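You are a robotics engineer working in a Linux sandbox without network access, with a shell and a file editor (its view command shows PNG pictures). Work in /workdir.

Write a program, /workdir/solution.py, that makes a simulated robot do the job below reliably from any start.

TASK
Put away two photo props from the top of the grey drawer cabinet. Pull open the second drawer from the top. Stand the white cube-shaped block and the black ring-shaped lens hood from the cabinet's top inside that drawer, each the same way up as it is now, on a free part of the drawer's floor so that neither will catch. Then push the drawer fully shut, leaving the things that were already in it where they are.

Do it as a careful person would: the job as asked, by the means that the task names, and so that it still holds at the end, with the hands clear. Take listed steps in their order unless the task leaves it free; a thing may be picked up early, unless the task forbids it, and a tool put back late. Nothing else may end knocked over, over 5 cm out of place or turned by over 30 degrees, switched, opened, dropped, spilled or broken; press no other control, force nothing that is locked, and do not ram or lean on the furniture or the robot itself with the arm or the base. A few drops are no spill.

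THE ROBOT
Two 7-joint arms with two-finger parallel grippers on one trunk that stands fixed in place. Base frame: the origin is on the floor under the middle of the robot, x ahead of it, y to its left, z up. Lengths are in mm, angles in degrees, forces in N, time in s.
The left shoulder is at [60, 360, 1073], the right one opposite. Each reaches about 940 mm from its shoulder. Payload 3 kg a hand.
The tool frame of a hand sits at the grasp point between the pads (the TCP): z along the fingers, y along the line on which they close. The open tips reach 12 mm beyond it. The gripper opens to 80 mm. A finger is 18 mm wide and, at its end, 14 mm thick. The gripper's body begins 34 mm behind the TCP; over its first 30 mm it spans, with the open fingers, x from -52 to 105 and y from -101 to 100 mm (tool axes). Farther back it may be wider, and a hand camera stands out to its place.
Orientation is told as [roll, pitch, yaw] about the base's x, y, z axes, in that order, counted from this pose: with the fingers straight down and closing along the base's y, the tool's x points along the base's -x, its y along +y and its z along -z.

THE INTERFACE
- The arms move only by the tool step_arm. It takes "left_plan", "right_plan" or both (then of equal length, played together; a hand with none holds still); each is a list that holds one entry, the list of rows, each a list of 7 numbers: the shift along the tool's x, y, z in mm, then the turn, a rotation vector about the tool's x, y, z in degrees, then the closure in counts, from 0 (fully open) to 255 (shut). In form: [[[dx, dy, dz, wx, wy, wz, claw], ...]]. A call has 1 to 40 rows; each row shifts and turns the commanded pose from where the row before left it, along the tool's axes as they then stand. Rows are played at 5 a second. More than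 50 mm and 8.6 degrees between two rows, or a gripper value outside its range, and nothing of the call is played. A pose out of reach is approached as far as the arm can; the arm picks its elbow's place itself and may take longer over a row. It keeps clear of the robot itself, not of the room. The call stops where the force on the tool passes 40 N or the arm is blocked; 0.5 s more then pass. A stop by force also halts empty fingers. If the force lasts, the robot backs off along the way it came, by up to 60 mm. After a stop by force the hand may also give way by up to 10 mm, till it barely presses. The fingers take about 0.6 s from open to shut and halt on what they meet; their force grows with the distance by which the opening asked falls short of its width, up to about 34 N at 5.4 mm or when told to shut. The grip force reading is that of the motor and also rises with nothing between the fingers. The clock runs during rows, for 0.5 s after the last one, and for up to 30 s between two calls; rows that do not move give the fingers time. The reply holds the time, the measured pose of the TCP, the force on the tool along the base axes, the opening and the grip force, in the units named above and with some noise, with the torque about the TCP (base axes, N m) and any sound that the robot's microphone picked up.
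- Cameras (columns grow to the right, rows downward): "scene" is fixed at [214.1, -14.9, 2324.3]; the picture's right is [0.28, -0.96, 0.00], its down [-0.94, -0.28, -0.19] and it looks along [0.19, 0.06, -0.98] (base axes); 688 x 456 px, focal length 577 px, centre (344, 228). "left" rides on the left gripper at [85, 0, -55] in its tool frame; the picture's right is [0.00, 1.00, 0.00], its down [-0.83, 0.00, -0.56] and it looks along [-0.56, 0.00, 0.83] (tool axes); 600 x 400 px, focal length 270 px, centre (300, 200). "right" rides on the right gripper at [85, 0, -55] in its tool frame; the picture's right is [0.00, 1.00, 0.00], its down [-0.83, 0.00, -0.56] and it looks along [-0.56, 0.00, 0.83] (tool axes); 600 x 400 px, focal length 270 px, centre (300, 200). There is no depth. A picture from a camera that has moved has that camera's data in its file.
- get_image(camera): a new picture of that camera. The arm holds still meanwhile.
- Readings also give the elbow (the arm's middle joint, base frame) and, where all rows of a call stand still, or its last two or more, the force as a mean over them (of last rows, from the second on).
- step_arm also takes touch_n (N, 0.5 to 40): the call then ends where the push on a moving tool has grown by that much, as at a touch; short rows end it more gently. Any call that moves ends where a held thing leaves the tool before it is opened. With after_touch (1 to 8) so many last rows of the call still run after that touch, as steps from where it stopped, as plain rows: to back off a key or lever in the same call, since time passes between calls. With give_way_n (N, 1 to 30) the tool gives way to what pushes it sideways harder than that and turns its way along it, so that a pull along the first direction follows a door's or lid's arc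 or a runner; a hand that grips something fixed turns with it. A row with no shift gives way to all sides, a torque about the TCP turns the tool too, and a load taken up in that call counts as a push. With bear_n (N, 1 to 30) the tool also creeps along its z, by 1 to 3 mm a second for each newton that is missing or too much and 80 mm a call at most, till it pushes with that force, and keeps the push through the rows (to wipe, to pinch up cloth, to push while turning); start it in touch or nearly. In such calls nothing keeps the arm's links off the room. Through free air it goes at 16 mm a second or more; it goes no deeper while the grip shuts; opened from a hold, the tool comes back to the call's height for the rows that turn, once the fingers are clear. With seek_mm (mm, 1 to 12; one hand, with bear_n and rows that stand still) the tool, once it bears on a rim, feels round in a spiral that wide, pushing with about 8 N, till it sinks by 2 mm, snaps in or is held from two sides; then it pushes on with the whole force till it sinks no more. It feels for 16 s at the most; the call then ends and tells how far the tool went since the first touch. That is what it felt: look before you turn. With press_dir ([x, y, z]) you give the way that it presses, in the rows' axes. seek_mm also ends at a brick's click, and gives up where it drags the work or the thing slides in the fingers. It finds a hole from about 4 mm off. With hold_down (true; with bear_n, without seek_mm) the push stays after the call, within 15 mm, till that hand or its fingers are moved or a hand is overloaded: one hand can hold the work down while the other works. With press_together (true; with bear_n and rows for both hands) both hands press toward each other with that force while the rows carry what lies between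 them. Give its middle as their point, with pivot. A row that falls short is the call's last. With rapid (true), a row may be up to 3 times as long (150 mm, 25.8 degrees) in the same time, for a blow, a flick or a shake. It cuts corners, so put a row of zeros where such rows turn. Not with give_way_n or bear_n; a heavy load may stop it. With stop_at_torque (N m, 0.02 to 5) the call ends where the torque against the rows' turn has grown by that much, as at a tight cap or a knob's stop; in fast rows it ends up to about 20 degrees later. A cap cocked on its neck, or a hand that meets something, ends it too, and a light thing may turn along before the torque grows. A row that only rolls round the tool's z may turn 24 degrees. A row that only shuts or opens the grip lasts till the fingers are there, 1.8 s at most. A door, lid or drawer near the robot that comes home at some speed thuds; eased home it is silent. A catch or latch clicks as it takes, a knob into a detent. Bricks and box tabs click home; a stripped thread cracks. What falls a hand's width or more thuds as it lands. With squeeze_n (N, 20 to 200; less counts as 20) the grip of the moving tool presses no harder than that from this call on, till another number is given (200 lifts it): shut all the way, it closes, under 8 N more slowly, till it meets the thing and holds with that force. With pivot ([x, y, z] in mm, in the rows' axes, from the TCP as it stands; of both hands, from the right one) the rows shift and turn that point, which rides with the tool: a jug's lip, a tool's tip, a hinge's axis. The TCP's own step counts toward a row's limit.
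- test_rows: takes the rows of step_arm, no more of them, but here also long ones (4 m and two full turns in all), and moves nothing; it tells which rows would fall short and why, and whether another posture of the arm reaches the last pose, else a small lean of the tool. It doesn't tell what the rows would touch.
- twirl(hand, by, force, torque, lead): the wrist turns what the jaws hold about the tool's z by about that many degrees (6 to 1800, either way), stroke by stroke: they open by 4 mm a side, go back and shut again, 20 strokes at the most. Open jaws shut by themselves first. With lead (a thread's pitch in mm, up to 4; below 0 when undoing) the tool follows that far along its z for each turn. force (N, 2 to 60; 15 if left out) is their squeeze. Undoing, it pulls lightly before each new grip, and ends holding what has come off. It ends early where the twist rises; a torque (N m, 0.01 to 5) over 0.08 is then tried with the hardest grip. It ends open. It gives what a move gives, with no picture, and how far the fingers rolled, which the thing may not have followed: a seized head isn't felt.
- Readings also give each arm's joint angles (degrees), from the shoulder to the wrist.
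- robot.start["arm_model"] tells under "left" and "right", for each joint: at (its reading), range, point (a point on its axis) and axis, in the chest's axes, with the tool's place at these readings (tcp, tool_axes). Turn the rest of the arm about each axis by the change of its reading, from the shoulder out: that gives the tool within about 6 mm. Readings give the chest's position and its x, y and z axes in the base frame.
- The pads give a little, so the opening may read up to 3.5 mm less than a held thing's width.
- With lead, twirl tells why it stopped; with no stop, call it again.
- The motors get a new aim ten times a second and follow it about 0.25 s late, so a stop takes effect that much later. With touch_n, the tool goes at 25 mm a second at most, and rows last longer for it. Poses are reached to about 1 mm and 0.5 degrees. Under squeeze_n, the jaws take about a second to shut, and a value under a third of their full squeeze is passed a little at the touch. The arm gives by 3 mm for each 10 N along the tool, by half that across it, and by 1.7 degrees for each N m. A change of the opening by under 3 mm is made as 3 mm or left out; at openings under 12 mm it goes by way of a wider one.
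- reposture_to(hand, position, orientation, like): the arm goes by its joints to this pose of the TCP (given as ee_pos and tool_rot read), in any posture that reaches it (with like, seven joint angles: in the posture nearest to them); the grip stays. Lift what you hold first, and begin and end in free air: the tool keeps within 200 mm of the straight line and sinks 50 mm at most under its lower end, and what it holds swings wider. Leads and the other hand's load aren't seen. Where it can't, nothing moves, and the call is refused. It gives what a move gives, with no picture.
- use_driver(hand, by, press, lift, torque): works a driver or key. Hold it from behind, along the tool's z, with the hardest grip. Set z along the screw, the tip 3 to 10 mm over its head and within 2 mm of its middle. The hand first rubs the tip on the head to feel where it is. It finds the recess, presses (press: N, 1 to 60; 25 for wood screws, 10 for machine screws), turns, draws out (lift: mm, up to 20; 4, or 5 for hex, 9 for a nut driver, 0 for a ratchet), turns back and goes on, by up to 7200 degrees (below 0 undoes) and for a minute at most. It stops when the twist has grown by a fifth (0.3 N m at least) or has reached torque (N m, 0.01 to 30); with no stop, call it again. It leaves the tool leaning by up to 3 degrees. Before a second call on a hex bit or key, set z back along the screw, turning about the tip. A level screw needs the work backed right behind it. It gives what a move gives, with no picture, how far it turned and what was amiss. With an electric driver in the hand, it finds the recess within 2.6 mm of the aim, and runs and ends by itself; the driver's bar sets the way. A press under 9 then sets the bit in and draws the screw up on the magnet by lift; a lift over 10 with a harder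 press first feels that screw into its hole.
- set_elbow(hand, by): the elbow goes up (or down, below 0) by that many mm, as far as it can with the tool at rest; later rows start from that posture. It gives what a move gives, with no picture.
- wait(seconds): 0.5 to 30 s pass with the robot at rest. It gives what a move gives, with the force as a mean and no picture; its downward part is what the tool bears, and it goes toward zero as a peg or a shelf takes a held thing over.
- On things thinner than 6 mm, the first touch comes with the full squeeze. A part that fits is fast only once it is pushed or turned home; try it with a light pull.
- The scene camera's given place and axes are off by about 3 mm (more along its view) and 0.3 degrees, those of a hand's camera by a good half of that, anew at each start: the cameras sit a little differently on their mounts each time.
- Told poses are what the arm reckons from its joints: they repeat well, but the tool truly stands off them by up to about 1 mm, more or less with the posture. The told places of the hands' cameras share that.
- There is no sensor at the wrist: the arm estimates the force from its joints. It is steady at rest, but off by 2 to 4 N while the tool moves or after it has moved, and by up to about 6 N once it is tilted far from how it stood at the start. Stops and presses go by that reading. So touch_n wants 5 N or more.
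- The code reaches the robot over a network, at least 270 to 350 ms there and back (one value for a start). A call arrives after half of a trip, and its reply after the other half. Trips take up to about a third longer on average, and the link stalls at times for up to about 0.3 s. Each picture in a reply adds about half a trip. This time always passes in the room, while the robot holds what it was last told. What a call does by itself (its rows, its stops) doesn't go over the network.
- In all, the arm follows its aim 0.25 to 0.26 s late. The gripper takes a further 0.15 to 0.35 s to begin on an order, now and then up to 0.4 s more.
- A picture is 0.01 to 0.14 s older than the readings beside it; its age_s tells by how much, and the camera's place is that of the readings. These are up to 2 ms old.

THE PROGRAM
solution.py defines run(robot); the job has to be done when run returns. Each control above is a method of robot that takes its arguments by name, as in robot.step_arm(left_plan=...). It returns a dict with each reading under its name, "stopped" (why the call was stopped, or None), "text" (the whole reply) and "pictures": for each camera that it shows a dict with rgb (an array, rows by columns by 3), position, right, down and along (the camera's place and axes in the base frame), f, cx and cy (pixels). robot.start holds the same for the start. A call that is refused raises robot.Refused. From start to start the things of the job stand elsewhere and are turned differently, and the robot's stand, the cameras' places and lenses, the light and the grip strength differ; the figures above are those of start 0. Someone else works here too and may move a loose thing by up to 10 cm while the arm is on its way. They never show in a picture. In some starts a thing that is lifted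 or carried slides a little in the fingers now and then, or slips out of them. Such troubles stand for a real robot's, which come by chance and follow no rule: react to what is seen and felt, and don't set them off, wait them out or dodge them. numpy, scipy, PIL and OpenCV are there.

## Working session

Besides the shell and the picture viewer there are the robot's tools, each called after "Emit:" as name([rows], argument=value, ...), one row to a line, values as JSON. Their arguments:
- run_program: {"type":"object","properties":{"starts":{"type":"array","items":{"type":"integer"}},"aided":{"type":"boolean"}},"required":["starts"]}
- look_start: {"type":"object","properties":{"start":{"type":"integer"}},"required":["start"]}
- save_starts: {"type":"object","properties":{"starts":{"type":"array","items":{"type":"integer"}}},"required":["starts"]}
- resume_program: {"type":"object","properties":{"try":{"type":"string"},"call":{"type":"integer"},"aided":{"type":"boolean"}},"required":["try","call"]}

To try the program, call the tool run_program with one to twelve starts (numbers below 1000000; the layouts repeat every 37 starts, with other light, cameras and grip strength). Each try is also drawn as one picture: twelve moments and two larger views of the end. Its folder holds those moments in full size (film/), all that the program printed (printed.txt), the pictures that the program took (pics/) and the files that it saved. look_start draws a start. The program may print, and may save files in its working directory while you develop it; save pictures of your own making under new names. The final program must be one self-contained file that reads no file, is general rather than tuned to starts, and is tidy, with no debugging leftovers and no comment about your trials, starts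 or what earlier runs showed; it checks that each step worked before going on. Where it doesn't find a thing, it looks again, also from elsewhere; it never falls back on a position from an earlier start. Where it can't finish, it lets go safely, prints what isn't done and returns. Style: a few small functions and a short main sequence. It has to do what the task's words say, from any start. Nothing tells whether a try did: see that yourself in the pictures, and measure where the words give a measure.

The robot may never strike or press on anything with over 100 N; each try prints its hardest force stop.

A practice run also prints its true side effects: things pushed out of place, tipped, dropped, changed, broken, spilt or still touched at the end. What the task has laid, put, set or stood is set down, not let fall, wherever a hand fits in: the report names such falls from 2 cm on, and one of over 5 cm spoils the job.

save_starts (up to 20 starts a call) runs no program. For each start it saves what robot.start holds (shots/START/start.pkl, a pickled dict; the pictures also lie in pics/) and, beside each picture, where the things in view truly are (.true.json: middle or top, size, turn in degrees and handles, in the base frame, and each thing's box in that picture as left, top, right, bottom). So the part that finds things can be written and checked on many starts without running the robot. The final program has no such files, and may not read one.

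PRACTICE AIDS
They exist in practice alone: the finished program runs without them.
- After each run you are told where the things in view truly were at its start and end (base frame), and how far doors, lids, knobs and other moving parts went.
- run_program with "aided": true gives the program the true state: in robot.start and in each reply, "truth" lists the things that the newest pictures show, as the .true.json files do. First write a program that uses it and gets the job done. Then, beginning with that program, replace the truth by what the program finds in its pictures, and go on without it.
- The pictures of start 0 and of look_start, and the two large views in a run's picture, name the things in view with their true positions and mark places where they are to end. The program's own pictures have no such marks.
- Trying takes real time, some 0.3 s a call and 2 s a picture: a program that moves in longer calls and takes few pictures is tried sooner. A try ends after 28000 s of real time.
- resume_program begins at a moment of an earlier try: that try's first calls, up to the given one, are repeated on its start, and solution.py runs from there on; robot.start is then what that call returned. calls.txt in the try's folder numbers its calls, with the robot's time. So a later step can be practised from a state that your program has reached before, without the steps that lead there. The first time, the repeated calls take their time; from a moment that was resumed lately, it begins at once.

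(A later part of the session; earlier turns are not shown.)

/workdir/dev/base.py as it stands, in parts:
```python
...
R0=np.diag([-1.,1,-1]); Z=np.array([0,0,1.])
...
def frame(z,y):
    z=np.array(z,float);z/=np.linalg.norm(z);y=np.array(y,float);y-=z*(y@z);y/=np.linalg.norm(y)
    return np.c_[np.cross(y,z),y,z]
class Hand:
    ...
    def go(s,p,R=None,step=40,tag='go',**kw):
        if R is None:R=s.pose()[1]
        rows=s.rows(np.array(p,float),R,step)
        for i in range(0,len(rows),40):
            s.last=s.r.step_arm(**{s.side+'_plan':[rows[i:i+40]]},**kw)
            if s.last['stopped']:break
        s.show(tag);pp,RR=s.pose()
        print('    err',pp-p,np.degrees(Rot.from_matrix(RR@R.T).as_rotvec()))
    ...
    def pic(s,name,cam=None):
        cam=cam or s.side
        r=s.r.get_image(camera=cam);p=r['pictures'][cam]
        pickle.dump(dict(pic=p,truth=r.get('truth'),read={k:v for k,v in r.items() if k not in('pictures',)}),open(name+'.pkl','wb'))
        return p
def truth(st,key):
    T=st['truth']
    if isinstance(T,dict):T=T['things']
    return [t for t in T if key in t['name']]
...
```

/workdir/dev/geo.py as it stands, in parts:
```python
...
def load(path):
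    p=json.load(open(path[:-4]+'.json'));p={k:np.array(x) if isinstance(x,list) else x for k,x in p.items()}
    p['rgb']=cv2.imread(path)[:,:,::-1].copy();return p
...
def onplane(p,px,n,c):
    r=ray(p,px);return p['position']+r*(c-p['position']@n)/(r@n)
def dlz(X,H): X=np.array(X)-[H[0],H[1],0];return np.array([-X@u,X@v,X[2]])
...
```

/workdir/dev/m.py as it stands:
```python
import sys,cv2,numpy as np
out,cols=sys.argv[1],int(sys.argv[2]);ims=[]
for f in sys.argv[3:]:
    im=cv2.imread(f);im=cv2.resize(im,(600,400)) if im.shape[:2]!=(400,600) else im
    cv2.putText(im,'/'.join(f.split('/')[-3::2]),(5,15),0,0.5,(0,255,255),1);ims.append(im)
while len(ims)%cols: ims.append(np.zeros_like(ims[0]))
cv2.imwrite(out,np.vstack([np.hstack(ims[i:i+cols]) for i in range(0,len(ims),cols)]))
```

Emit:
run_program(starts=[3,5,25,0], aided=true)

```text
start 3: the program ran to its end; ended at 35 s after 25 calls; force stops 0; side effects: none; picture: runs/004_start3/film.png
truly, at the start (base frame, mm): second gear cabinet drawer middle [911.0, 275.0, 609.0], slid to 0.0 (shut 0.0, open 445.0); square display block middle [867.0, 51.0, 905.0], turned -150.0 degrees; fifty-five millimetre lens hood middle [897.0, 239.0, 891.0], turned -163.0 degrees; grey card middle [803.0, 336.0, 871.0], turned -51.0 degrees; boxed flash middle [555.0, 739.0, 1177.0], turned -42.0 degrees; pen middle [917.0, 564.0, 945.0], turned 46.0 degrees; pen middle [910.0, 590.0, 945.0], turned -16.0 degrees; pencil middle [946.0, 553.0, 959.0], turned 105.0 degrees
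truly, at the end (base frame, mm): second gear cabinet drawer middle [911.0, 275.0, 609.0], slid to 0.0 (shut 0.0, open 445.0); square display block middle [867.0, 51.0, 905.0], turned -150.0 degrees; fifty-five millimetre lens hood middle [897.0, 239.0, 891.0], turned -163.0 degrees
truly, parts that move: second gear cabinet drawer slides from 0 (shut) to 445 (open) mm: 0 at the start, 0 to 0 on the way, 0 at the end; top gear cabinet drawer slides from 0 (shut) to 445 (open) mm: 0 at the start, 0 to 0 on the way, 0 at the end; third gear cabinet drawer slides from 0 (shut) to 445 (open) mm: 0 at the start, 0 to 0 on the way, 0 at the end
truth', 'pictures']
15 20 [ 40.   88.4 -24.3] left hand would fall short: row 2, 3, 4, 5, 6, 7, 8, 9, 10, 11, 12, 13, 14, 15, 16, 17, 18, 19, 20, 21, 22, 23, 24, 25, 26, 27 (row 2: joint 2 at its end (1 is at the shoulder); short by 110.0 mm and 0.0 degrees; no clear posture reaches the last pose from here) ['stopped', 'text', 'left hand would fall short', 'truth', 'pictures']
25 -15 [ 80.2  43.6 -40.8] left hand would fall short: row 25, 26, 27 (row 25: the arm would meet the robot's body; short by 16.0 mm and 0.0 degrees; no clear posture reaches the last pose from here; it does with the tool turned by [-15.0, 26.0, -3.0] degrees about the base axes) ['stopped', 'text', 'left hand would fall short', 'truth', 'pictures']
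go t 13.9 [641.8, 4.8, 725.5] [66.8, 8.2, -26.8] F [1.2, -1.0, 0.6] gap 80.0 0.0 q [49.1, 77.8, -5.2, 54.3, -53.0, 88.6, 36.8] stop None []
    err [ 0.9 -0.1  0.5] [ 0.4 -0.3 -0.1]
go t 15.8 [690.5, 39.8, 679.2] [66.3, 8.4, -27.1] F [0.1, -0.7, 0.1] gap 48.9 0.0 q [46.8, 97.6, -17.9, 26.9, -41.8, 88.1, 26.3] stop None []
    err [-34.9 -20.6  30.4] [ 0.   0.1 -0.4]
go t 17.4 [699.8, 54.7, 670.1] [65.9, 8.3, -27.2] F [0.2, -1.4, -0.2] gap 48.9 0.1 q [46.7, 98.3, -22.5, 28.0, -37.3, 85.2, 25.9] stop None []
    err [-47.2 -56.3  45.1] [-0.4  0.2 -0.4]
grip t 19.9 [699.9, 54.5, 670.3] [65.9, 8.3, -27.2] F [0.1, -1.4, -0.2] gap 0.0 26.6 q [46.7, 98.3, -22.5, 28.0, -37.3, 85.2, 25.9] stop None []
go t 22.3 [614.8, -28.4, 670.1] [65.9, 8.3, -27.2] F [1.6, -1.3, -0.1] gap 0.0 27.1 q [55.9, 97.5, -19.6, 28.2, -34.9, 93.0, 30.1] stop None []
    err [148.2 150.4  -0.2] [-0.4  0.2 -0.4]
grip t 24.8 [615.3, -28.3, 670.6] [65.8, 8.2, -27.2] F [0.1, -1.9, 0.0] gap 48.5 0.1 q [55.5, 98.5, -19.7, 26.1, -34.9, 93.8, 29.6] stop None []
go t 25.8 [615.3, -28.3, 670.6] [65.8, 8.2, -27.2] F [0.1, -1.9, 0.1] gap 48.5 0.1 q [55.5, 98.5, -19.7, 26.1, -34.9, 93.8, 29.6] stop None []
    err [ 10.8  25.3 -11.9] [-0.5  0.1 -0.4]
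go t 27.8 [614.5, -29.1, 870.1] [66.2, 8.1, -26.9] F [2.0, 0.6, -1.0] gap 48.5 0.2 q [58.7, 59.1, -13.5, 68.5, -45.4, 90.8, 31.6] stop None []
    err [-0.8 -0.8 -0.5] [-0.2 -0.1 -0.1]
go t 31.2 [667.7, 32.3, 976.5] [0.2, -0.1, 45.2] F [0.7, -0.8, -1.3] gap 79.6 0.2 q [34.5, 30.2, -7.4, 90.1, 4.1, 60.0, 71.2] stop None []
    err [-1.5 -0.9  1.5] [0.2 0.1 0.2]
go t 34.1 [401.2, 1.1, 998.5] [0.2, 36.4, -0.2] F [3.5, -0.6, -0.1] gap 79.6 0.0 q [31.1, 12.8, 7.4, 112.4, 20.0, 85.1, 31.4] stop None []
    err [ 1.2  1.1 -1.5] [ 0.2 -0.5 -0.3]

start 5: the program ran to its end; ended at 34 s after 25 calls; force stops 0; side effects: none; picture: runs/004_start5/film.png
truly, at the start (base frame, mm): second gear cabinet drawer middle [841.0, 204.0, 609.0], slid to 0.0 (shut 0.0, open 445.0); square display block middle [680.0, 98.0, 905.0], turned 14.0 degrees; fifty-five millimetre lens hood middle [887.0, 322.0, 891.0], turned -29.0 degrees; grey card middle [732.0, 265.0, 871.0], turned -51.0 degrees
truly, at the end (base frame, mm): second gear cabinet drawer middle [841.0, 204.0, 609.0], slid to 0.0 (shut 0.0, open 445.0); square display block middle [680.0, 98.0, 905.0], turned 14.0 degrees; fifty-five millimetre lens hood middle [887.0, 322.0, 891.0], turned -29.0 degrees; grey card middle [732.0, 265.0, 871.0], turned -51.0 degrees
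truly, parts that move: second gear cabinet drawer slides from 0 (shut) to 445 (open) mm: 0 at the start, 0 to 0 on the way, 0 at the end; top gear cabinet drawer slides from 0 (shut) to 445 (open) mm: 0 at the start, 0 to 0 on the way, 0 at the end; third gear cabinet drawer slides from 0 (shut) to 445 (open) mm: 0 at the start, 0 to 0 on the way, 0 at the end
om here) ['stopped', 'text', 'left hand would fall short', 'truth', 'pictures']
15 20 [ 40.   88.4 -24.3] left hand would fall short: row 2, 3, 4, 5, 6, 7, 8, 9, 10, 11, 12, 13, 14, 15, 16, 17, 18, 19, 20, 21, 22, 23, 24, 25, 26, 27 (row 2: joint 2 at its end (1 is at the shoulder); short by 147.0 mm and 0.0 degrees; no clear posture reaches the last pose from here) ['stopped', 'text', 'left hand would fall short', 'truth', 'pictures']
25 -15 [ 80.2  43.6 -40.8] left hand would fall short: row 20, 21, 22, 23, 24, 25, 26, 27 (row 20: the arm would meet the robot's body; short by 15.0 mm and 0.0 degrees; no clear posture reaches the last pose from here) ['stopped', 'text', 'left hand would fall short', 'truth', 'pictures']
go t 13.1 [571.3, -65.8, 725.2] [66.2, 8.1, -26.7] F [-0.2, -0.7, -0.4] gap 79.9 0.0 q [53.2, 81.5, 3.1, 46.3, -55.0, 98.6, 39.0] stop None []
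    err [0.4 0.3 0.2] [-0.2 -0.1  0.1]
go t 15.4 [613.9, -35.9, 685.5] [66.1, 8.2, -27.1] F [0.3, -0.7, -0.5] gap 48.8 0.1 q [51.3, 96.5, -1.8, 25.7, -53.5, 97.8, 31.3] stop None []
    err [-41.5 -25.3  36.7] [-0.3  0.  -0.3]
go t 18.5 [640.1, -0.9, 659.7] [65.9, 8.2, -27.3] F [0.2, -0.7, 0.7] gap 48.8 0.1 q [50.8, 98.7, -13.3, 26.7, -43.4, 91.6, 30.2] stop None []
    err [-36.9 -40.9  34.7] [-0.4  0.1 -0.5]
grip t 20.7 [640.0, -1.1, 659.7] [65.9, 8.2, -27.3] F [0.3, -0.7, 0.7] gap 0.0 24.5 q [50.8, 98.6, -13.2, 26.7, -43.4, 91.6, 30.2] stop None []
go t 22.1 [615.0, -23.7, 660.3] [65.9, 8.1, -27.4] F [0.8, 0.5, -0.1] gap 0.0 24.3 q [53.5, 98.9, -13.2, 26.0, -41.9, 93.8, 31.1] stop None []
    err [208.3 210.7   0.6] [-0.5  0.  -0.6]
grip t 24.5 [615.1, -23.6, 660.5] [65.9, 8.1, -27.4] F [0.9, 0.4, -0.1] gap 48.5 0.1 q [53.5, 98.8, -13.2, 26.0, -41.9, 93.8, 31.1] stop None []
go t 25.5 [615.1, -23.7, 660.5] [65.9, 8.1, -27.4] F [0.8, 0.4, -0.1] gap 48.5 0.1 q [53.5, 98.8, -13.2, 26.0, -41.9, 93.8, 31.1] stop None []
    err [ 10.8  25.2 -11.9] [-0.5  0.  -0.6]
go t 27.5 [615.4, -24.1, 860.2] [66.0, 8.6, -27.0] F [0.1, 1.4, -1.2] gap 48.5 0.0 q [55.8, 59.2, -9.7, 68.8, -48.1, 91.3, 32.7] stop None []
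    err [ 0.3 -0.4 -0.3] [-0.2  0.4 -0.2]
go t 30.8 [598.3, -37.9, 975.4] [-0.1, -0.7, 45.4] F [0.4, -1.0, 1.0] gap 79.5 0.0 q [38.4, 26.1, -2.1, 96.6, 0.3, 57.2, 81.8] stop None []
    err [-0.9 -0.1  0.4] [ 0.4 -0.6  0.4]
go t 33.7 [400.4, 1.3, 1000.5] [-0.3, 36.7, -0.4] F [-0.5, 0.0, -0.9] gap 79.5 0.0 q [28.5, 12.6, 10.1, 112.5, 20.0, 85.2, 31.5] stop None []
    err [0.4 1.3 0.5] [-0.2 -0.2 -0.2]

start 25: the program ran to its end; ended at 41 s after 25 calls; force stops 0; side effects: none; picture: runs/004_start25/film.png
truly, at the start (base frame, mm): second gear cabinet drawer middle [770.0, 346.0, 609.0], slid to 0.0 (shut 0.0, open 445.0); square display block middle [914.0, 132.0, 905.0], turned -71.0 degrees; fifty-five millimetre lens hood middle [894.0, 497.0, 891.0], turned -87.0 degrees; grey card middle [661.0, 407.0, 871.0], turned -51.0 degrees; pen middle [775.0, 635.0, 945.0], turned 46.0 degrees; pencil middle [804.0, 623.0, 959.0], turned 105.0 degrees; pen middle [768.0, 661.0, 945.0], turned -16.0 degrees; pencil middle [788.0, 685.0, 959.0], turned -74.0 degrees; pen middle [823.0, 646.0, 945.0], turned 163.0 degrees; marker pen middle [809.0, 664.0, 941.0], turned -28.0 degrees; pen pot middle [796.0, 654.0, 919.0], turned -135.0 degrees; short spare divider middle [836.0, 204.0, 887.0], turned 52.0 degrees; top gear cabinet drawer middle [770.0, 346.0, 744.0], slid to 0.0 (shut 0.0, open 445.0)
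truly, at the end (base frame, mm): second gear cabinet drawer middle [537.0, 113.0, 609.0], slid to 329.6 (shut 0.0, open 445.0); square display block middle [914.0, 132.0, 905.0], turned -71.0 degrees; second gear cabinet drawer inside top [582.0, 158.0, 593.0], turned -45.0 degrees; fifty-five millimetre lens hood middle [894.0, 497.0, 891.0], turned -87.0 degrees; fifty-two millimetre polarising filter middle [467.0, 50.0, 596.0], turned -135.0 degrees; sixty-seven millimetre ultraviolet filter middle [400.0, 109.0, 596.0], turned -135.0 degrees; sixty-seven millimetre neutral density filter middle [531.0, -20.0, 596.0], turned -135.0 degrees; sixty-seven millimetre lens hood middle [596.0, 90.0, 618.0], turned -135.0 degrees; fifty-five millimetre ultraviolet filter middle [331.0, 177.0, 596.0], turned -135.0 degrees
truly, parts that move: second gear cabinet drawer slides from 0 (shut) to 445 (open) mm: 0 at the start, 0 to 329.6 on the way, 329.6 at the end; top gear cabinet drawer slides from 0 (shut) to 445 (open) mm: 0 at the start, 0 to 0 on the way, 0 at the end; third gear cabinet drawer slides from 0 (shut) to 445 (open) mm: 0 at the start, 0 to 0 on the way, 0 at the end; bottom gear cabinet drawer slides from 0 (shut) to 445 (open) mm: 0 at the start, 0 to 0 on the way, 0 at the end
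y 20.0 mm and 0.0 degrees; no clear posture reaches the last pose from here) ['stopped', 'text', 'left hand would fall short', 'truth', 'pictures']
15 20 [ 40.   88.4 -24.3] left hand would fall short: row 18, 19, 20, 21, 22, 23, 24, 25, 26, 27 (row 18: the arm would meet the robot's body; short by 13.0 mm and 0.0 degrees; no clear posture reaches the last pose from here) ['stopped', 'text', 'left hand would fall short', 'truth', 'pictures']
25 -15 [ 80.2  43.6 -40.8] left hand would fall short: row 17, 18, 19, 20, 21, 22, 23, 24, 25, 26, 27 (row 17: the arm would meet the robot's body; short by 21.0 mm and 0.0 degrees; no clear posture reaches the last pose from here) ['stopped', 'text', 'left hand would fall short', 'truth', 'pictures']
go t 14.7 [499.2, 75.1, 724.2] [66.0, 8.3, -26.9] F [1.9, -0.1, -1.2] gap 80.1 0.1 q [40.0, 54.5, 11.4, 100.6, -63.6, 85.4, 61.2] stop None []
    err [-0.7 -0.8 -0.8] [-0.3  0.1 -0.1]
go t 16.3 [584.9, 131.1, 649.5] [66.1, 8.4, -26.6] F [2.8, 0.1, -0.6] gap 49.0 0.0 q [35.8, 67.6, 4.9, 87.4, -69.0, 78.5, 57.2] stop None []
    err [ 0.5 -0.3  0.7] [-0.2  0.2  0.2]
go t 19.6 [605.5, 183.1, 624.7] [66.5, 8.1, -26.7] F [2.1, -0.1, -1.7] gap 49.0 0.1 q [33.0, 69.8, 1.6, 87.8, -72.2, 73.7, 58.4] stop None []
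    err [-0.5  1.1 -0.3] [ 0.  -0.3  0. ]
grip t 22.0 [605.5, 183.0, 624.9] [66.5, 8.1, -26.7] F [2.4, -0.2, -1.0] gap 11.7 39.1 q [33.0, 69.8, 1.6, 87.8, -72.2, 73.7, 58.4] stop None []
go t 27.3 [372.4, -50.1, 625.1] [66.3, 8.2, -26.8] F [9.2, -4.6, -1.7] gap 11.7 39.0 q [56.5, 76.2, 14.7, 75.0, -54.4, 95.1, 65.8] stop None []
    err [0.2 0.2 0.2] [-0.1 -0.1 -0.1]
grip t 29.9 [372.4, -50.2, 625.1] [66.3, 8.2, -26.9] F [2.3, 0.1, -1.6] gap 48.8 0.1 q [56.5, 76.2, 14.6, 75.0, -54.4, 95.1, 65.7] stop None []
go t 31.4 [358.7, -75.0, 637.2] [66.5, 8.6, -26.8] F [1.2, 0.8, -0.9] gap 48.8 0.1 q [54.6, 78.8, 21.7, 69.9, -58.7, 101.8, 65.8] stop None []
    err [-2.9  0.5  0.2] [ 0.3  0.2 -0.1]
go t 33.3 [360.1, -74.2, 837.2] [66.3, 8.5, -26.8] F [2.2, -0.1, -0.9] gap 48.8 0.0 q [48.7, 51.1, 27.2, 90.7, -53.6, 108.5, 62.6] stop None []
    err [1.4 0.8 0. ] [ 0.1  0.2 -0.1]
go t 36.9 [528.1, 105.4, 975.4] [-0.4, 0.3, 45.4] F [0.0, 2.0, 0.4] gap 79.7 0.1 q [1.8, 4.8, 26.9, 128.4, -2.5, 47.0, 75.7] stop None []
    err [-0.1  1.2  0.4] [-0.5 -0.1  0.4]
go t 39.9 [399.3, -0.9, 999.0] [0.3, 37.0, 0.1] F [0.4, 1.6, 0.7] gap 79.7 0.0 q [5.1, 15.5, 35.5, 112.6, 14.7, 83.7, 36.4] stop None []
    err [-0.7 -0.9 -1. ] [ 0.2  0.1 -0.1]

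start 0: the program ran to its end; ended at 39 s after 25 calls; force stops 1, the hardest at 41 N; side effects: none; picture: runs/004_start0/film.png
truly, at the start (base frame, mm): second gear cabinet drawer middle [805.0, 240.0, 609.0], slid to 0.0 (shut 0.0, open 445.0); square display block middle [532.0, 247.0, 905.0], turned -119.0 degrees; fifty-five millimetre lens hood middle [884.0, 344.0, 891.0], turned 177.0 degrees; grey card middle [697.0, 301.0, 871.0], turned -51.0 degrees; pen middle [811.0, 529.0, 945.0], turned 46.0 degrees; pencil middle [840.0, 517.0, 959.0], turned 105.0 degrees; pen middle [804.0, 554.0, 945.0], turned -16.0 degrees; pencil middle [823.0, 579.0, 959.0], turned -74.0 degrees; pen middle [859.0, 540.0, 945.0], turned 163.0 degrees; boxed flash middle [449.0, 704.0, 1177.0], turned -42.0 degrees; marker pen middle [845.0, 558.0, 941.0], turned -28.0 degrees
truly, at the end (base frame, mm): second gear cabinet drawer middle [641.0, 76.0, 609.0], slid to 232.1 (shut 0.0, open 445.0); square display block middle [532.0, 247.0, 905.0], turned -119.0 degrees; second gear cabinet drawer inside top [687.0, 121.0, 593.0], turned -45.0 degrees; fifty-five millimetre lens hood middle [884.0, 344.0, 891.0], turned 177.0 degrees; sixty-seven millimetre ultraviolet filter middle [504.0, 72.0, 596.0], turned -135.0 degrees; fifty-five millimetre ultraviolet filter middle [435.0, 140.0, 596.0], turned -135.0 degrees; fifty-two millimetre polarising filter middle [572.0, 13.0, 596.0], turned -135.0 degrees; grey card middle [697.0, 301.0, 871.0], turned -51.0 degrees
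truly, parts that move: second gear cabinet drawer slides from 0 (shut) to 445 (open) mm: 0 at the start, 0 to 238.6 on the way, 232.1 at the end; top gear cabinet drawer slides from 0 (shut) to 445 (open) mm: 0 at the start, 0 to 0 on the way, 0 at the end; third gear cabinet drawer slides from 0 (shut) to 445 (open) mm: 0 at the start, 0 to 0 on the way, 0 at the end; bottom gear cabinet drawer slides from 0 (shut) to 445 (open) mm: 0 at the start, 0 to 0 on the way, 0 at the end
ould fall short: row 11, 12, 13, 14, 15, 16, 17, 18, 19, 20, 21, 22, 23, 24, 25, 26, 27 (row 11: joint 2 at its end (1 is at the shoulder); short by 21.0 mm and 0.0 degrees; no clear posture reaches the last pose from here) ['stopped', 'text', 'left hand would fall short', 'truth', 'pictures']
25 -15 [ 80.2  43.6 -40.8] left hand would fall short: row 18, 19, 20, 21, 22, 23, 24, 25, 26, 27 (row 18: the arm would meet the robot's body; short by 10.0 mm and 0.0 degrees; no clear posture reaches the last pose from here) ['stopped', 'text', 'left hand would fall short', 'truth', 'pictures']
go t 14.2 [535.1, -30.2, 725.3] [66.3, 8.2, -26.7] F [2.6, 1.4, 1.2] gap 80.0 0.1 q [52.3, 68.3, 3.5, 71.2, -54.3, 92.0, 48.4] stop None []
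    err [ 0.2 -0.1  0.3] [-0.1 -0.1  0. ]
go t 15.9 [619.3, 25.6, 648.1] [66.3, 8.3, -26.5] F [4.0, 2.6, 1.3] gap 49.0 0.0 q [46.8, 84.4, -1.2, 53.2, -56.4, 86.7, 42.3] stop None []
    err [-0.1  0.2 -0.7] [-0.   0.   0.2]
go t 19.2 [641.0, 75.7, 625.3] [66.3, 8.3, -26.7] F [2.2, 1.9, 2.1] gap 49.0 0.1 q [43.3, 84.1, -3.4, 57.9, -58.1, 80.8, 43.9] stop None []
    err [ 0.  -0.3  0.3] [-0.  0.  0.]
grip t 21.8 [640.8, 75.8, 625.0] [66.3, 8.3, -27.0] F [2.7, 2.5, 0.7] gap 11.8 34.2 q [43.4, 83.9, -3.4, 58.4, -58.3, 80.5, 44.1] stop None []
go t 26.0 [471.8, -92.7, 625.2] [65.9, 8.5, -26.7] F [8.6, 3.1, 1.2] gap 11.8 34.3 q [62.0, 98.5, 2.4, 29.7, -48.4, 102.6, 43.0] stop None []
    err [64.3 64.8  0.2] [-0.3  0.4  0.1]
grip t 28.1 [471.0, -94.0, 626.1] [65.9, 8.5, -26.7] F [4.6, 1.9, 1.6] gap 48.8 0.1 q [62.1, 98.8, 2.3, 28.9, -48.3, 103.0, 42.7] stop None []
go t 29.3 [469.4, -96.4, 627.7] [65.9, 8.5, -26.8] F [3.4, 2.8, 1.2] gap 48.8 0.0 q [66.0, 98.5, -9.1, 30.0, -36.4, 100.8, 41.0] stop None []
    err [  9.2  22.9 -10.3] [-0.3  0.4  0. ]
go t 30.7 [467.4, -92.1, 651.0] [65.8, 8.7, -27.1] F [5.0, 0.2, 6.8] gap 50.4 1.4 q [69.0, 86.7, -12.3, 49.1, -33.1, 94.1, 43.4] stop stopped in row 3 (left hand): the force on the tool passed its limit at 41 N (the readings are from after the stop); the commanded pose is now the measured one []
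    err [  -2.     4.3 -176.7] [-0.3  0.6 -0.3]
go t 35.0 [564.7, -3.8, 975.9] [0.0, 0.4, 45.0] F [0.7, 2.5, 0.6] gap 80.0 0.1 q [46.4, 18.7, -11.6, 108.5, 5.1, 53.4, 77.4] stop None []
    err [ 1.5 -2.   0.9] [-0.3  0.3  0. ]
go t 37.9 [400.3, 0.1, 999.9] [-0.1, 37.0, 0.1] F [0.2, 1.5, -0.9] gap 80.0 0.0 q [39.0, 12.7, -1.2, 112.2, 22.1, 86.1, 30.2] stop None []
    err [ 0.3  0.1 -0.1] [-0.1  0.1  0.2]
```

```bash
cd /workdir; for s in 3 5 25 0; do echo == $s; grep -E '^[0-9]+ -?[0-9]+ \[' runs/004_start$s/printed.txt | sed -E 's/row [0-9, ]+\(/(/; s/\[.stopped.*//; s/left hand would fall short//' | cut -c1-120; done; python3 dev/m.py dev/o.png 2 $(ls runs/004_start25/pics/0*_left.png | tail -2) $(ls runs/004_start0/pics/0*_left.png | tail -2)
```

```text
== 3
25 0 [ 64.1  64.1 -42.3] : (row 23: joint 2 at its end (1 is at the shoulder); short by 9.0 mm and 0.0 degrees; no clear
25 20 [ 36.   84.4 -39.7] : (row 2: joint 2 at its end (1 is at the shoulder); short by 62.0 mm and 0.0 degrees; no clea
35 20 [ 30.2  78.6 -53.9] : (row 2: joint 2 at its end (1 is at the shoulder); short by 32.0 mm and 0.0 degrees; no clea
25 40 [  3.6  94.5 -32.4] : (row 1: the arm is stretched; short by 61.0 mm and 36.0 degrees; no clear posture reaches th
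35 40 [ -1.1  89.8 -43.9] : (row 1: the arm is stretched; short by 55.0 mm and 32.0 degrees; no clear posture reaches th
15 20 [ 40.   88.4 -24.3] : (row 2: joint 2 at its end (1 is at the shoulder); short by 110.0 mm and 0.0 degrees; no cle
25 -15 [ 80.2  43.6 -40.8] : (row 25: the arm would meet the robot's body; short by 16.0 mm and 0.0 degrees; no clear po
== 5
25 0 [ 64.1  64.1 -42.3] : (row 18: joint 2 at its end (1 is at the shoulder); short by 11.0 mm and 0.0 degrees; no clea
25 20 [ 36.   84.4 -39.7] : (row 2: joint 2 at its end (1 is at the shoulder); short by 46.0 mm and 0.0 degrees; no clea
35 20 [ 30.2  78.6 -53.9] : (row 8: joint 2 at its end (1 is at the shoulder); short by 10.0 mm and 0.0 degrees; no clea
25 40 [  3.6  94.5 -32.4] : (row 1: the arm is stretched; short by 63.0 mm and 37.0 degrees; no clear posture reaches th
35 40 [ -1.1  89.8 -43.9] : (row 1: the arm is stretched; short by 55.0 mm and 32.0 degrees; no clear posture reaches th
15 20 [ 40.   88.4 -24.3] : (row 2: joint 2 at its end (1 is at the shoulder); short by 147.0 mm and 0.0 degrees; no cle
25 -15 [ 80.2  43.6 -40.8] : (row 20: the arm would meet the robot's body; short by 15.0 mm and 0.0 degrees; no clear po
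== 25
25 0 [ 64.1  64.1 -42.3] : (row 18: the arm would meet the robot's body; short by 16.0 mm and 0.0 degrees; no clear post
25 20 [ 36.   84.4 -39.7] : (row 20: the arm would meet the robot's body; short by 20.0 mm and 0.0 degrees; no clear pos
35 20 [ 30.2  78.6 -53.9] : (row 25: the arm would meet the robot's body; short by 10.0 mm and 0.0 degrees; no clear pos
25 40 [  3.6  94.5 -32.4] : (row 21: joint 2 at its end (1 is at the shoulder); short by 9.0 mm and 0.0 degrees; no clea
35 40 [ -1.1  89.8 -43.9] : (row 24: joint 2 at its end (1 is at the shoulder); short by 20.0 mm and 0.0 degrees; no cle
15 20 [ 40.   88.4 -24.3] : (row 18: the arm would meet the robot's body; short by 13.0 mm and 0.0 degrees; no clear pos
25 -15 [ 80.2  43.6 -40.8] : (row 17: the arm would meet the robot's body; short by 21.0 mm and 0.0 degrees; no clear po
== 0
25 0 [ 64.1  64.1 -42.3] : (row 18: the arm would meet the robot's body; short by 8.0 mm and 0.0 degrees; no clear postu
25 20 [ 36.   84.4 -39.7] : (row 15: joint 2 at its end (1 is at the shoulder); short by 11.0 mm and 0.0 degrees; no cle
35 20 [ 30.2  78.6 -53.9] : (row 18: joint 2 at its end (1 is at the shoulder); short by 9.0 mm and 0.0 degrees; no clea
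25 40 [  3.6  94.5 -32.4] : (row 1: the arm is stretched; short by 14.0 mm and 8.0 degrees; no clear posture reaches the
35 40 [ -1.1  89.8 -43.9] : (row 2: the arm is stretched; short by 134.0 mm and 0.0 degrees; no clear posture reaches th
15 20 [ 40.   88.4 -24.3] : (row 11: joint 2 at its end (1 is at the shoulder); short by 21.0 mm and 0.0 degrees; no cle
25 -15 [ 80.2  43.6 -40.8] : (row 18: the arm would meet the robot's body; short by 10.0 mm and 0.0 degrees; no clear po
```

View /workdir/dev/o.png

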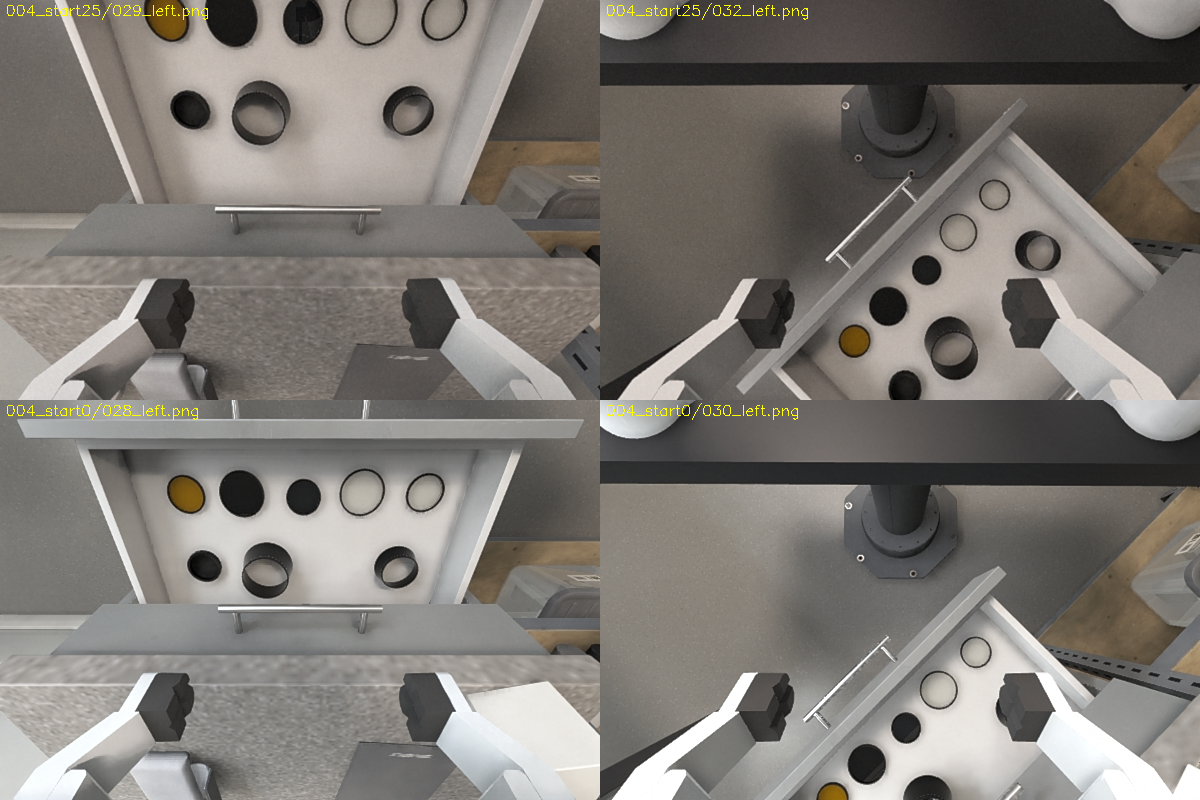

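```bash
cd /workdir; cat > dev/t4.py <<'E'
import sys;sys.path.insert(0,'dev')
from geo import *
p=load('runs/004_start25/pics/032_left.png');q=load('shots/0/pics/000_scene.png')
for z in (730,740,750): 
    a=onplane(p,(300,62),Z,z);print(z,a,onplane(p,(300,84),np.array([1,0,0]),a[0]),onplane(q,(400,387),Z,z))
print(onplane(p,(268,100),np.array([1,0,0]),0),onplane(p,(326,100),np.array([1,0,0]),0))
for px in [(419,99),(427,106)]:print(onplane(p,px,Z,695),dlz(onplane(p,px,Z,695),(373,-51)))
E
python3 dev/t4.py
cat dev/base.py > solution.py; cat >> solution.py <<'E'
import re
def run(robot):
    st=robot.start
    H=np.array(truth(st,'second')[0]['handles'][0])
    L=Hand(robot,'left');Rr=Hand(robot,'right')
    Rr.go([500,-520,1200],R0)
    p=H+u*200;p[2]=1100
    L.go(p,frame(-Z,v))
    L.go(H+u*200+Z*250,frame(-Z,v))
    out=open('sweep.txt','w')
    for off in (55,0,-55):
      for tilt in (20,30,45):
        o=f'{off} {tilt}: '
        for yaw in (10,0,-10,-20,-30):
          t=np.radians(tilt);R=frame(-u*np.cos(t)-Z*np.sin(t),Z)@Rot.from_euler('y',yaw,degrees=True).as_matrix()
          rows=L.rows(H+v*off+u*120+Z*100,R,step=1000,turn=200)+[[*map(float,R.T@(-u*120-Z*100)),0,0,0,0]]+[[*map(float,R.T@u*20),0,0,0,0]]*25
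          r=robot.test_rows(left_plan=[rows]).get('left hand would fall short','')
          m=re.search(r'\(row (\d+): (.*?);',r)
          o+=f"{(int(m[1])-3)*20}{'b' if 'body' in m[2] else 'j'} " if m else 'ok '
        print(o,file=out)
    out.close()
    print('\n'*300)
E
```

```text
730 [155.1   1.6 730. ] [155.1   1.8 666. ] [ 144.2 -191.4  730. ]
740 [160.8   1.6 740. ] [160.8   1.8 677.7] [ 144.6 -190.3  740. ]
750 [166.6   1.5 750. ] [166.6   1.7 689.5] [ 145.  -189.2  750. ]
[  0.  -99.9 240.9] [  0.   87.6 240.5]
[192.7 182.1 695. ] [ 37.3 292.4 695. ]
[203.5 194.  695. ] [ 53.4 293.1 695. ]
```

Emit:
run_program(starts=[3,5,20,0], aided=true)

```text
start 3: the program ran to its end; ended at 22 s after 48 calls; force stops 0; side effects: none; picture: runs/005_start3/film.png
truly, at the start (base frame, mm): second gear cabinet drawer middle [911.0, 275.0, 609.0], slid to 0.0 (shut 0.0, open 445.0); square display block middle [867.0, 51.0, 905.0], turned -150.0 degrees; fifty-five millimetre lens hood middle [897.0, 239.0, 891.0], turned -163.0 degrees; grey card middle [803.0, 336.0, 871.0], turned -51.0 degrees; boxed flash middle [555.0, 739.0, 1177.0], turned -42.0 degrees; pen middle [917.0, 564.0, 945.0], turned 46.0 degrees; pen middle [910.0, 590.0, 945.0], turned -16.0 degrees; pencil middle [946.0, 553.0, 959.0], turned 105.0 degrees
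truly, at the end (base frame, mm): second gear cabinet drawer middle [911.0, 275.0, 609.0], slid to 0.0 (shut 0.0, open 445.0); square display block middle [867.0, 51.0, 905.0], turned -150.0 degrees; fifty-five millimetre lens hood middle [897.0, 239.0, 891.0], turned -163.0 degrees; short spare divider middle [977.0, 134.0, 887.0], turned 52.0 degrees; grey card middle [803.0, 336.0, 871.0], turned -51.0 degrees
truly, parts that move: second gear cabinet drawer slides from 0 (shut) to 445 (open) mm: 0 at the start, 0 to 0 on the way, 0 at the end
go t 2.5 [499.8, -519.9, 1200.4] [0.1, -0.1, 0.1] F [2.1, -0.7, -2.0] gap 80.0 0.0 q [-3.3, -17.5, -14.5, 117.8, -4.2, 79.2, -16.5] stop None []
    err [-0.2  0.1  0.4] [ 0.1 -0.1  0.1]
go t 5.5 [606.0, -30.3, 1101.1] [0.4, -0.1, 45.3] F [-0.6, 0.9, -0.9] gap 80.0 0.0 q [23.1, 22.3, 15.5, 84.5, -6.2, 74.5, 84.4] stop None []
    err [0.4 0.1 1.1] [0.4 0.2 0.3]
go t 7.5 [606.0, -32.3, 874.8] [-0.5, 0.1, 44.6] F [0.3, 0.1, 0.1] gap 80.0 0.0 q [24.7, 35.4, 12.4, 98.7, -9.6, 46.4, 86.1] stop None []
    err [ 0.4 -1.9 -0.2] [-0.4 -0.3 -0.4]

start 5: the program ran to its end; ended at 21 s after 48 calls; force stops 0; side effects: none; picture: runs/005_start5/film.png
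truly, at the start (base frame, mm): second gear cabinet drawer middle [841.0, 204.0, 609.0], slid to 0.0 (shut 0.0, open 445.0); square display block middle [680.0, 98.0, 905.0], turned 14.0 degrees; fifty-five millimetre lens hood middle [887.0, 322.0, 891.0], turned -29.0 degrees; grey card middle [732.0, 265.0, 871.0], turned -51.0 degrees
truly, at the end (base frame, mm): second gear cabinet drawer middle [841.0, 204.0, 609.0], slid to 0.0 (shut 0.0, open 445.0); square display block middle [680.0, 98.0, 905.0], turned 14.0 degrees; fifty-five millimetre lens hood middle [887.0, 322.0, 891.0], turned -29.0 degrees; short spare divider middle [907.0, 63.0, 887.0], turned 52.0 degrees; grey card middle [732.0, 265.0, 871.0], turned -51.0 degrees
truly, parts that move: second gear cabinet drawer slides from 0 (shut) to 445 (open) mm: 0 at the start, 0 to 0 on the way, 0 at the end
go t 2.5 [499.8, -519.9, 1200.9] [0.2, -0.1, 0.1] F [-0.5, -0.9, 0.3] gap 79.9 0.1 q [-2.3, -17.6, -15.4, 117.7, -4.4, 79.3, -16.3] stop None []
    err [-0.2  0.1  0.9] [ 0.2 -0.1  0.1]
go t 5.6 [535.4, -100.8, 1100.0] [-0.1, -0.2, 45.1] F [-0.1, 0.1, 0.4] gap 79.9 0.1 q [22.6, 21.2, 25.9, 87.9, -9.7, 73.0, 95.0] stop None []
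    err [-0.2  0.6  0. ] [ 0.1 -0.2  0.1]
go t 7.6 [534.8, -102.1, 874.8] [0.0, 0.2, 45.1] F [0.2, -1.5, 1.0] gap 79.9 0.0 q [25.9, 35.3, 20.5, 100.7, -15.9, 46.8, 99.0] stop None []
    err [-0.8 -0.7 -0.2] [-0.1  0.1  0.1]

start 20: the program ran to its end; ended at 23 s after 48 calls; force stops 0; side effects: none; picture: runs/005_start20/film.png
truly, at the start (base frame, mm): second gear cabinet drawer middle [770.0, 275.0, 609.0], slid to 0.0 (shut 0.0, open 445.0); square display block middle [667.0, 142.0, 905.0], turned -30.0 degrees; fifty-five millimetre lens hood middle [810.0, 320.0, 891.0], turned -46.0 degrees; grey card middle [661.0, 336.0, 871.0], turned -51.0 degrees
truly, at the end (base frame, mm): second gear cabinet drawer middle [770.0, 275.0, 609.0], slid to 0.0 (shut 0.0, open 445.0); square display block middle [667.0, 142.0, 905.0], turned -30.0 degrees; fifty-five millimetre lens hood middle [810.0, 320.0, 891.0], turned -46.0 degrees; short spare divider middle [836.0, 134.0, 887.0], turned 52.0 degrees; grey card middle [661.0, 336.0, 871.0], turned -51.0 degrees
truly, parts that move: second gear cabinet drawer slides from 0 (shut) to 445 (open) mm: 0 at the start, 0 to 0 on the way, 0 at the end
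go t 2.5 [499.9, -520.2, 1200.1] [0.2, -0.1, 0.1] F [0.2, 0.6, -0.3] gap 80.0 0.1 q [-6.8, -17.3, -11.5, 117.8, -3.3, 79.1, -17.3] stop None []
    err [-0.1 -0.2  0.1] [ 0.2 -0.1  0.1]
go t 5.9 [465.3, -29.7, 1100.7] [0.1, -0.2, 45.2] F [-1.1, 0.6, 0.0] gap 80.0 0.0 q [9.4, 1.6, 34.8, 112.4, -1.2, 66.3, 89.9] stop None []
    err [0.7 0.7 0.7] [ 0.2 -0.1  0.2]
go t 7.9 [464.1, -31.7, 875.1] [-0.2, 0.3, 44.7] F [-0.4, 0.4, 1.6] gap 80.0 0.1 q [15.2, 22.0, 28.7, 124.4, -16.8, 37.1, 100.2] stop None []
    err [-0.5 -1.3  0.1] [-0.4  0.1 -0.3]

start 0: the program ran to its end; ended at 24 s after 48 calls; force stops 0; side effects: none; picture: runs/005_start0/film.png
truly, at the start (base frame, mm): second gear cabinet drawer middle [805.0, 240.0, 609.0], slid to 0.0 (shut 0.0, open 445.0); square display block middle [532.0, 247.0, 905.0], turned -119.0 degrees; fifty-five millimetre lens hood middle [884.0, 344.0, 891.0], turned 177.0 degrees; grey card middle [697.0, 301.0, 871.0], turned -51.0 degrees; pen middle [811.0, 529.0, 945.0], turned 46.0 degrees; pencil middle [840.0, 517.0, 959.0], turned 105.0 degrees; pen middle [804.0, 554.0, 945.0], turned -16.0 degrees; pencil middle [823.0, 579.0, 959.0], turned -74.0 degrees; pen middle [859.0, 540.0, 945.0], turned 163.0 degrees; boxed flash middle [449.0, 704.0, 1177.0], turned -42.0 degrees; marker pen middle [845.0, 558.0, 941.0], turned -28.0 degrees
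truly, at the end (base frame, mm): second gear cabinet drawer middle [805.0, 240.0, 609.0], slid to 0.0 (shut 0.0, open 445.0); square display block middle [532.0, 247.0, 905.0], turned -119.0 degrees; fifty-five millimetre lens hood middle [884.0, 344.0, 891.0], turned 177.0 degrees; short spare divider middle [871.0, 98.0, 887.0], turned 52.0 degrees; grey card middle [697.0, 301.0, 871.0], turned -51.0 degrees
truly, parts that move: second gear cabinet drawer slides from 0 (shut) to 445 (open) mm: 0 at the start, 0 to 0 on the way, 0 at the end
go t 2.9 [499.5, -520.7, 1199.8] [0.2, 0.0, 0.1] F [-1.4, 1.5, 1.3] gap 80.0 0.1 q [1.6, -17.9, -18.8, 117.8, -5.6, 79.3, -15.3] stop None []
    err [-0.5 -0.7 -0.2] [0.2 0.  0.1]
go t 5.8 [498.9, -65.4, 1100.0] [0.2, -0.2, 45.2] F [1.3, 2.8, 1.3] gap 80.0 0.0 q [23.7, 10.8, 22.1, 101.2, -4.6, 69.1, 92.3] stop None []
    err [-0.7  0.   0. ] [0.3 0.  0.2]
go t 7.8 [499.6, -67.4, 875.1] [-0.2, 0.1, 44.9] F [1.1, 2.3, 1.1] gap 80.0 0.1 q [26.9, 27.3, 17.9, 113.3, -12.2, 41.0, 97.1] stop None []
    err [ 0.  -2.   0.1] [-0.2 -0.1 -0.1]
```

```bash
cd /workdir; for s in 3 5 20 0; do (echo "start $s yaw 10 0 -10 -20 -30"; cat runs/005_start$s/sweep.txt) > /tmp/s$s; done; paste /tmp/s3 /tmp/s5 /tmp/s20 /tmp/s0 | column -t -s$'\t'
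```

```text
bash: column: command not found
```

```bash
cd /workdir; paste /tmp/s3 /tmp/s5 /tmp/s20 /tmp/s0 | expand -t 40
```

```text
start 3 yaw 10 0 -10 -20 -30            start 5 yaw 10 0 -10 -20 -30            start 20 yaw 10 0 -10 -20 -30           start 0 yaw 10 0 -10 -20 -30
55 20: 400b 400b 380b 380b 380b         55 20: 300b 300b 280b 280b 280b         55 20: 240b 220b 220b 200b 180b         55 20: 260b 260b 260b 240b 220b 
55 30: 420b 420b 420b 420b 400b         55 30: 340b 320b 320b 320b 300b         55 30: 300b 280b 240b 220b 200b         55 30: 300b 300b 280b 260b 240b 
55 45: ok ok ok ok 460b                 55 45: 420b 420b 400b 400b 360b         55 45: 400b 380b 340b 300b 260b         55 45: 420b 400b 380b 340b 300b 
0 20: 260j 380j 420b 420b 440b          0 20: 160j 280j 320b 320b 340b          0 20: 280b 260b 260b 260b 240b          0 20: 300b 300b 300b 300b 280b 
0 30: 340j 440j 440b 460b 440b          0 30: 240j 340j 340b 360b 340b          0 30: 320b 300b 300b 260b 240b          0 30: 340b 320b 320b 320b 300b 
0 45: 440j ok ok ok ok                  0 45: 340j 400b 400b 400b 420b          0 45: 420b 400b 400b 360b 320b          0 45: 420b 420b 400b 400b 360b 
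-55 20: -20j -20j 320j 420j 480b        -55 20: -40j -20j 220j 320j 380b        -55 20: 280j 300b 300b 300b 280b        -55 20: 140j 260j 320b 340b 340b 
-55 30: -20j -20j 380j 460j ok          -55 30: -20j 180j 300j 360j 400b        -55 30: 340j 320b 320b 320b 300b        -55 30: 240j 320j 360b 360b 360b 
-55 45: -20j 380j 460j ok ok            -55 45: -20j 280j 360j 420b 440b        -55 45: 420b 420b 400b 400b 360b        -55 45: 320j 400b 400b 400b 420b 
```

```bash
cd /workdir; cat dev/base.py > solution.py; cat >> solution.py <<'E'
def look(p,target,right):
    a=np.array(target,float)-p;a/=np.linalg.norm(a);y=np.array(right,float);y-=a*(y@a);y/=np.linalg.norm(y)
    dn=np.cross(a,y);z=0.826*a-0.5635*dn
    R=frame(z,y);return np.array(p)-R@[85,0,-55],R
def run(robot):
    st=robot.start
    hood=np.array(truth(st,'hood')[0]['centre']);blk=truth(st,'block')[0]
    L=Hand(robot,'left');Rr=Hand(robot,'right')
    L.go([520,100,1000],R0)
    Rr.go(*look([520,-300,1080],[520,100,1080],[-1,0,0]));Rr.pic('g0')
    L.go([520,100,1000],frame(-Z,[1,0,0]));Rr.pic('g1')
    L.go([520,100,1000],frame(-Z,[-1,0,0]));Rr.pic('g2')
    L.go([520,100,1000],R0)
    Rr.go([500,-450,1200],R0)
    L.go(*look([400,0,900],[150,0,700],[0,1,0]));L.pic('p0')
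    L.go(*look([300,100,1100],[150,50,700],[0,1,0]));L.pic('p1')
    L.go([520,100,1100],R0)
    L.go(hood+[0,0,100],R0);L.pic('h0')
    L.go(hood+[0,0,60],R0);L.pic('h1')
    L.go(hood+[0,0,60],frame(-Z,v));L.pic('h2')
    L.go(hood+[0,0,100]+u*120,frame(-Z,v));L.go(hood+[0,0,0]+u*120,frame(-Z,v));L.pic('h3')
    L.go(hood+[0,0,100]+u*120,frame(-Z,v))
    print('\n'*900)
E
```

```text
(no output)
```

Emit:
run_program(starts=[4], aided=true)

```text
start 4: the program ran to its end; ended at 35 s after 24 calls; force stops 0; side effects: none; picture: runs/006_start4/film.png
truly, at the start (base frame, mm): second gear cabinet drawer middle [841.0, 275.0, 609.0], slid to 0.0 (shut 0.0, open 445.0); square display block middle [620.0, 238.0, 905.0], turned 73.0 degrees; fifty-five millimetre lens hood middle [764.0, 91.0, 891.0], turned -82.0 degrees; grey card middle [732.0, 336.0, 871.0], turned -51.0 degrees
truly, at the end (base frame, mm): second gear cabinet drawer middle [841.0, 275.0, 609.0], slid to 0.0 (shut 0.0, open 445.0); square display block middle [620.0, 238.0, 905.0], turned 73.0 degrees; fifty-five millimetre lens hood middle [764.0, 91.0, 891.0], turned -82.0 degrees; grey card middle [732.0, 336.0, 871.0], turned -51.0 degrees; short spare divider middle [907.0, 134.0, 887.0], turned 52.0 degrees
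truly, parts that move: second gear cabinet drawer slides from 0 (shut) to 445 (open) mm: 0 at the start, 0 to 0 on the way, 0 at the end; top gear cabinet drawer slides from 0 (shut) to 445 (open) mm: 0 at the start, 0 to 0 on the way, 0 at the end
165.6  98.1 187.3] [ 53.9 -72.1  58. ]
go t 25.1 [513.9, 97.5, 998.7] [0.8, 1.0, 72.5] F [-0.4, -0.8, -0.1] gap 80.0 0.1 q [-41.9, 99.1, 111.1, 121.1, -85.7, 112.3, -208.9] stop None []
    err [209.7   8.4  -0.7] [ 40.5 -41.5  67.1]
go t 26.6 [513.6, 97.8, 1000.1] [0.8, 0.9, 72.5] F [-0.4, -1.6, -0.4] gap 80.0 0.0 q [-41.9, 98.9, 111.3, 121.1, -85.5, 112.3, -208.9] stop None []
    err [ -6.4  -2.2 -99.9] [ 0.1  1.3 72.5]
go t 27.7 [513.7, 97.9, 1001.3] [0.8, 0.9, 72.5] F [-0.9, -1.7, -0.1] gap 80.0 0.0 q [-41.8, 98.8, 111.4, 121.0, -85.4, 112.4, -208.9] stop None []
    err [-250.3    6.9   10.3] [ 0.1  1.3 72.5]
go t 29.2 [514.5, 98.3, 1002.3] [0.4, 1.3, 73.0] F [-0.6, -2.1, 0.8] gap 80.0 0.0 q [-42.1, 98.9, 111.5, 121.2, -85.5, 112.0, -208.5] stop None []
    err [-249.5    7.3   51.3] [-0.5  1.4 73. ]
go t 30.8 [516.1, 98.1, 1002.4] [0.5, 1.3, 73.0] F [-1.5, -2.9, 0.5] gap 80.0 0.1 q [-42.0, 98.8, 111.4, 120.9, -85.6, 112.0, -208.7] stop None []
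    err [-247.9    7.1   51.4] [-0.9  1.1 28. ]
go t 32.3 [516.3, 97.1, 1001.3] [0.4, 1.3, 73.0] F [-1.2, -2.4, 0.5] gap 80.0 0.1 q [-41.9, 98.8, 111.3, 120.8, -85.7, 111.9, -208.7] stop None []
    err [-162.8   91.    10.3] [-0.9  1.  28. ]
go t 33.4 [517.0, 96.4, 1001.5] [0.4, 1.3, 73.0] F [-1.3, -1.5, 0.0] gap 80.0 0.0 q [-41.8, 98.8, 111.3, 120.7, -85.7, 111.8, -208.7] stop None []
    err [-162.1   90.3  110.5] [-0.9  1.  28. ]
go t 34.9 [517.6, 95.4, 1001.3] [0.4, 1.3, 73.0] F [-0.3, -1.2, -0.6] gap 80.0 0.3 q [-41.6, 98.7, 111.2, 120.5, -85.7, 111.8, -208.7] stop None []
    err [-161.5   89.3   10.3] [-0.9  1.  28. ]
```

```bash
cd /workdir; grep -c . runs/006_start4/printed.txt; python3 dev/m.py dev/o.png 3 $(ls runs/006_start4/pics/0*.png | grep -v /000)
```

```text
30
```

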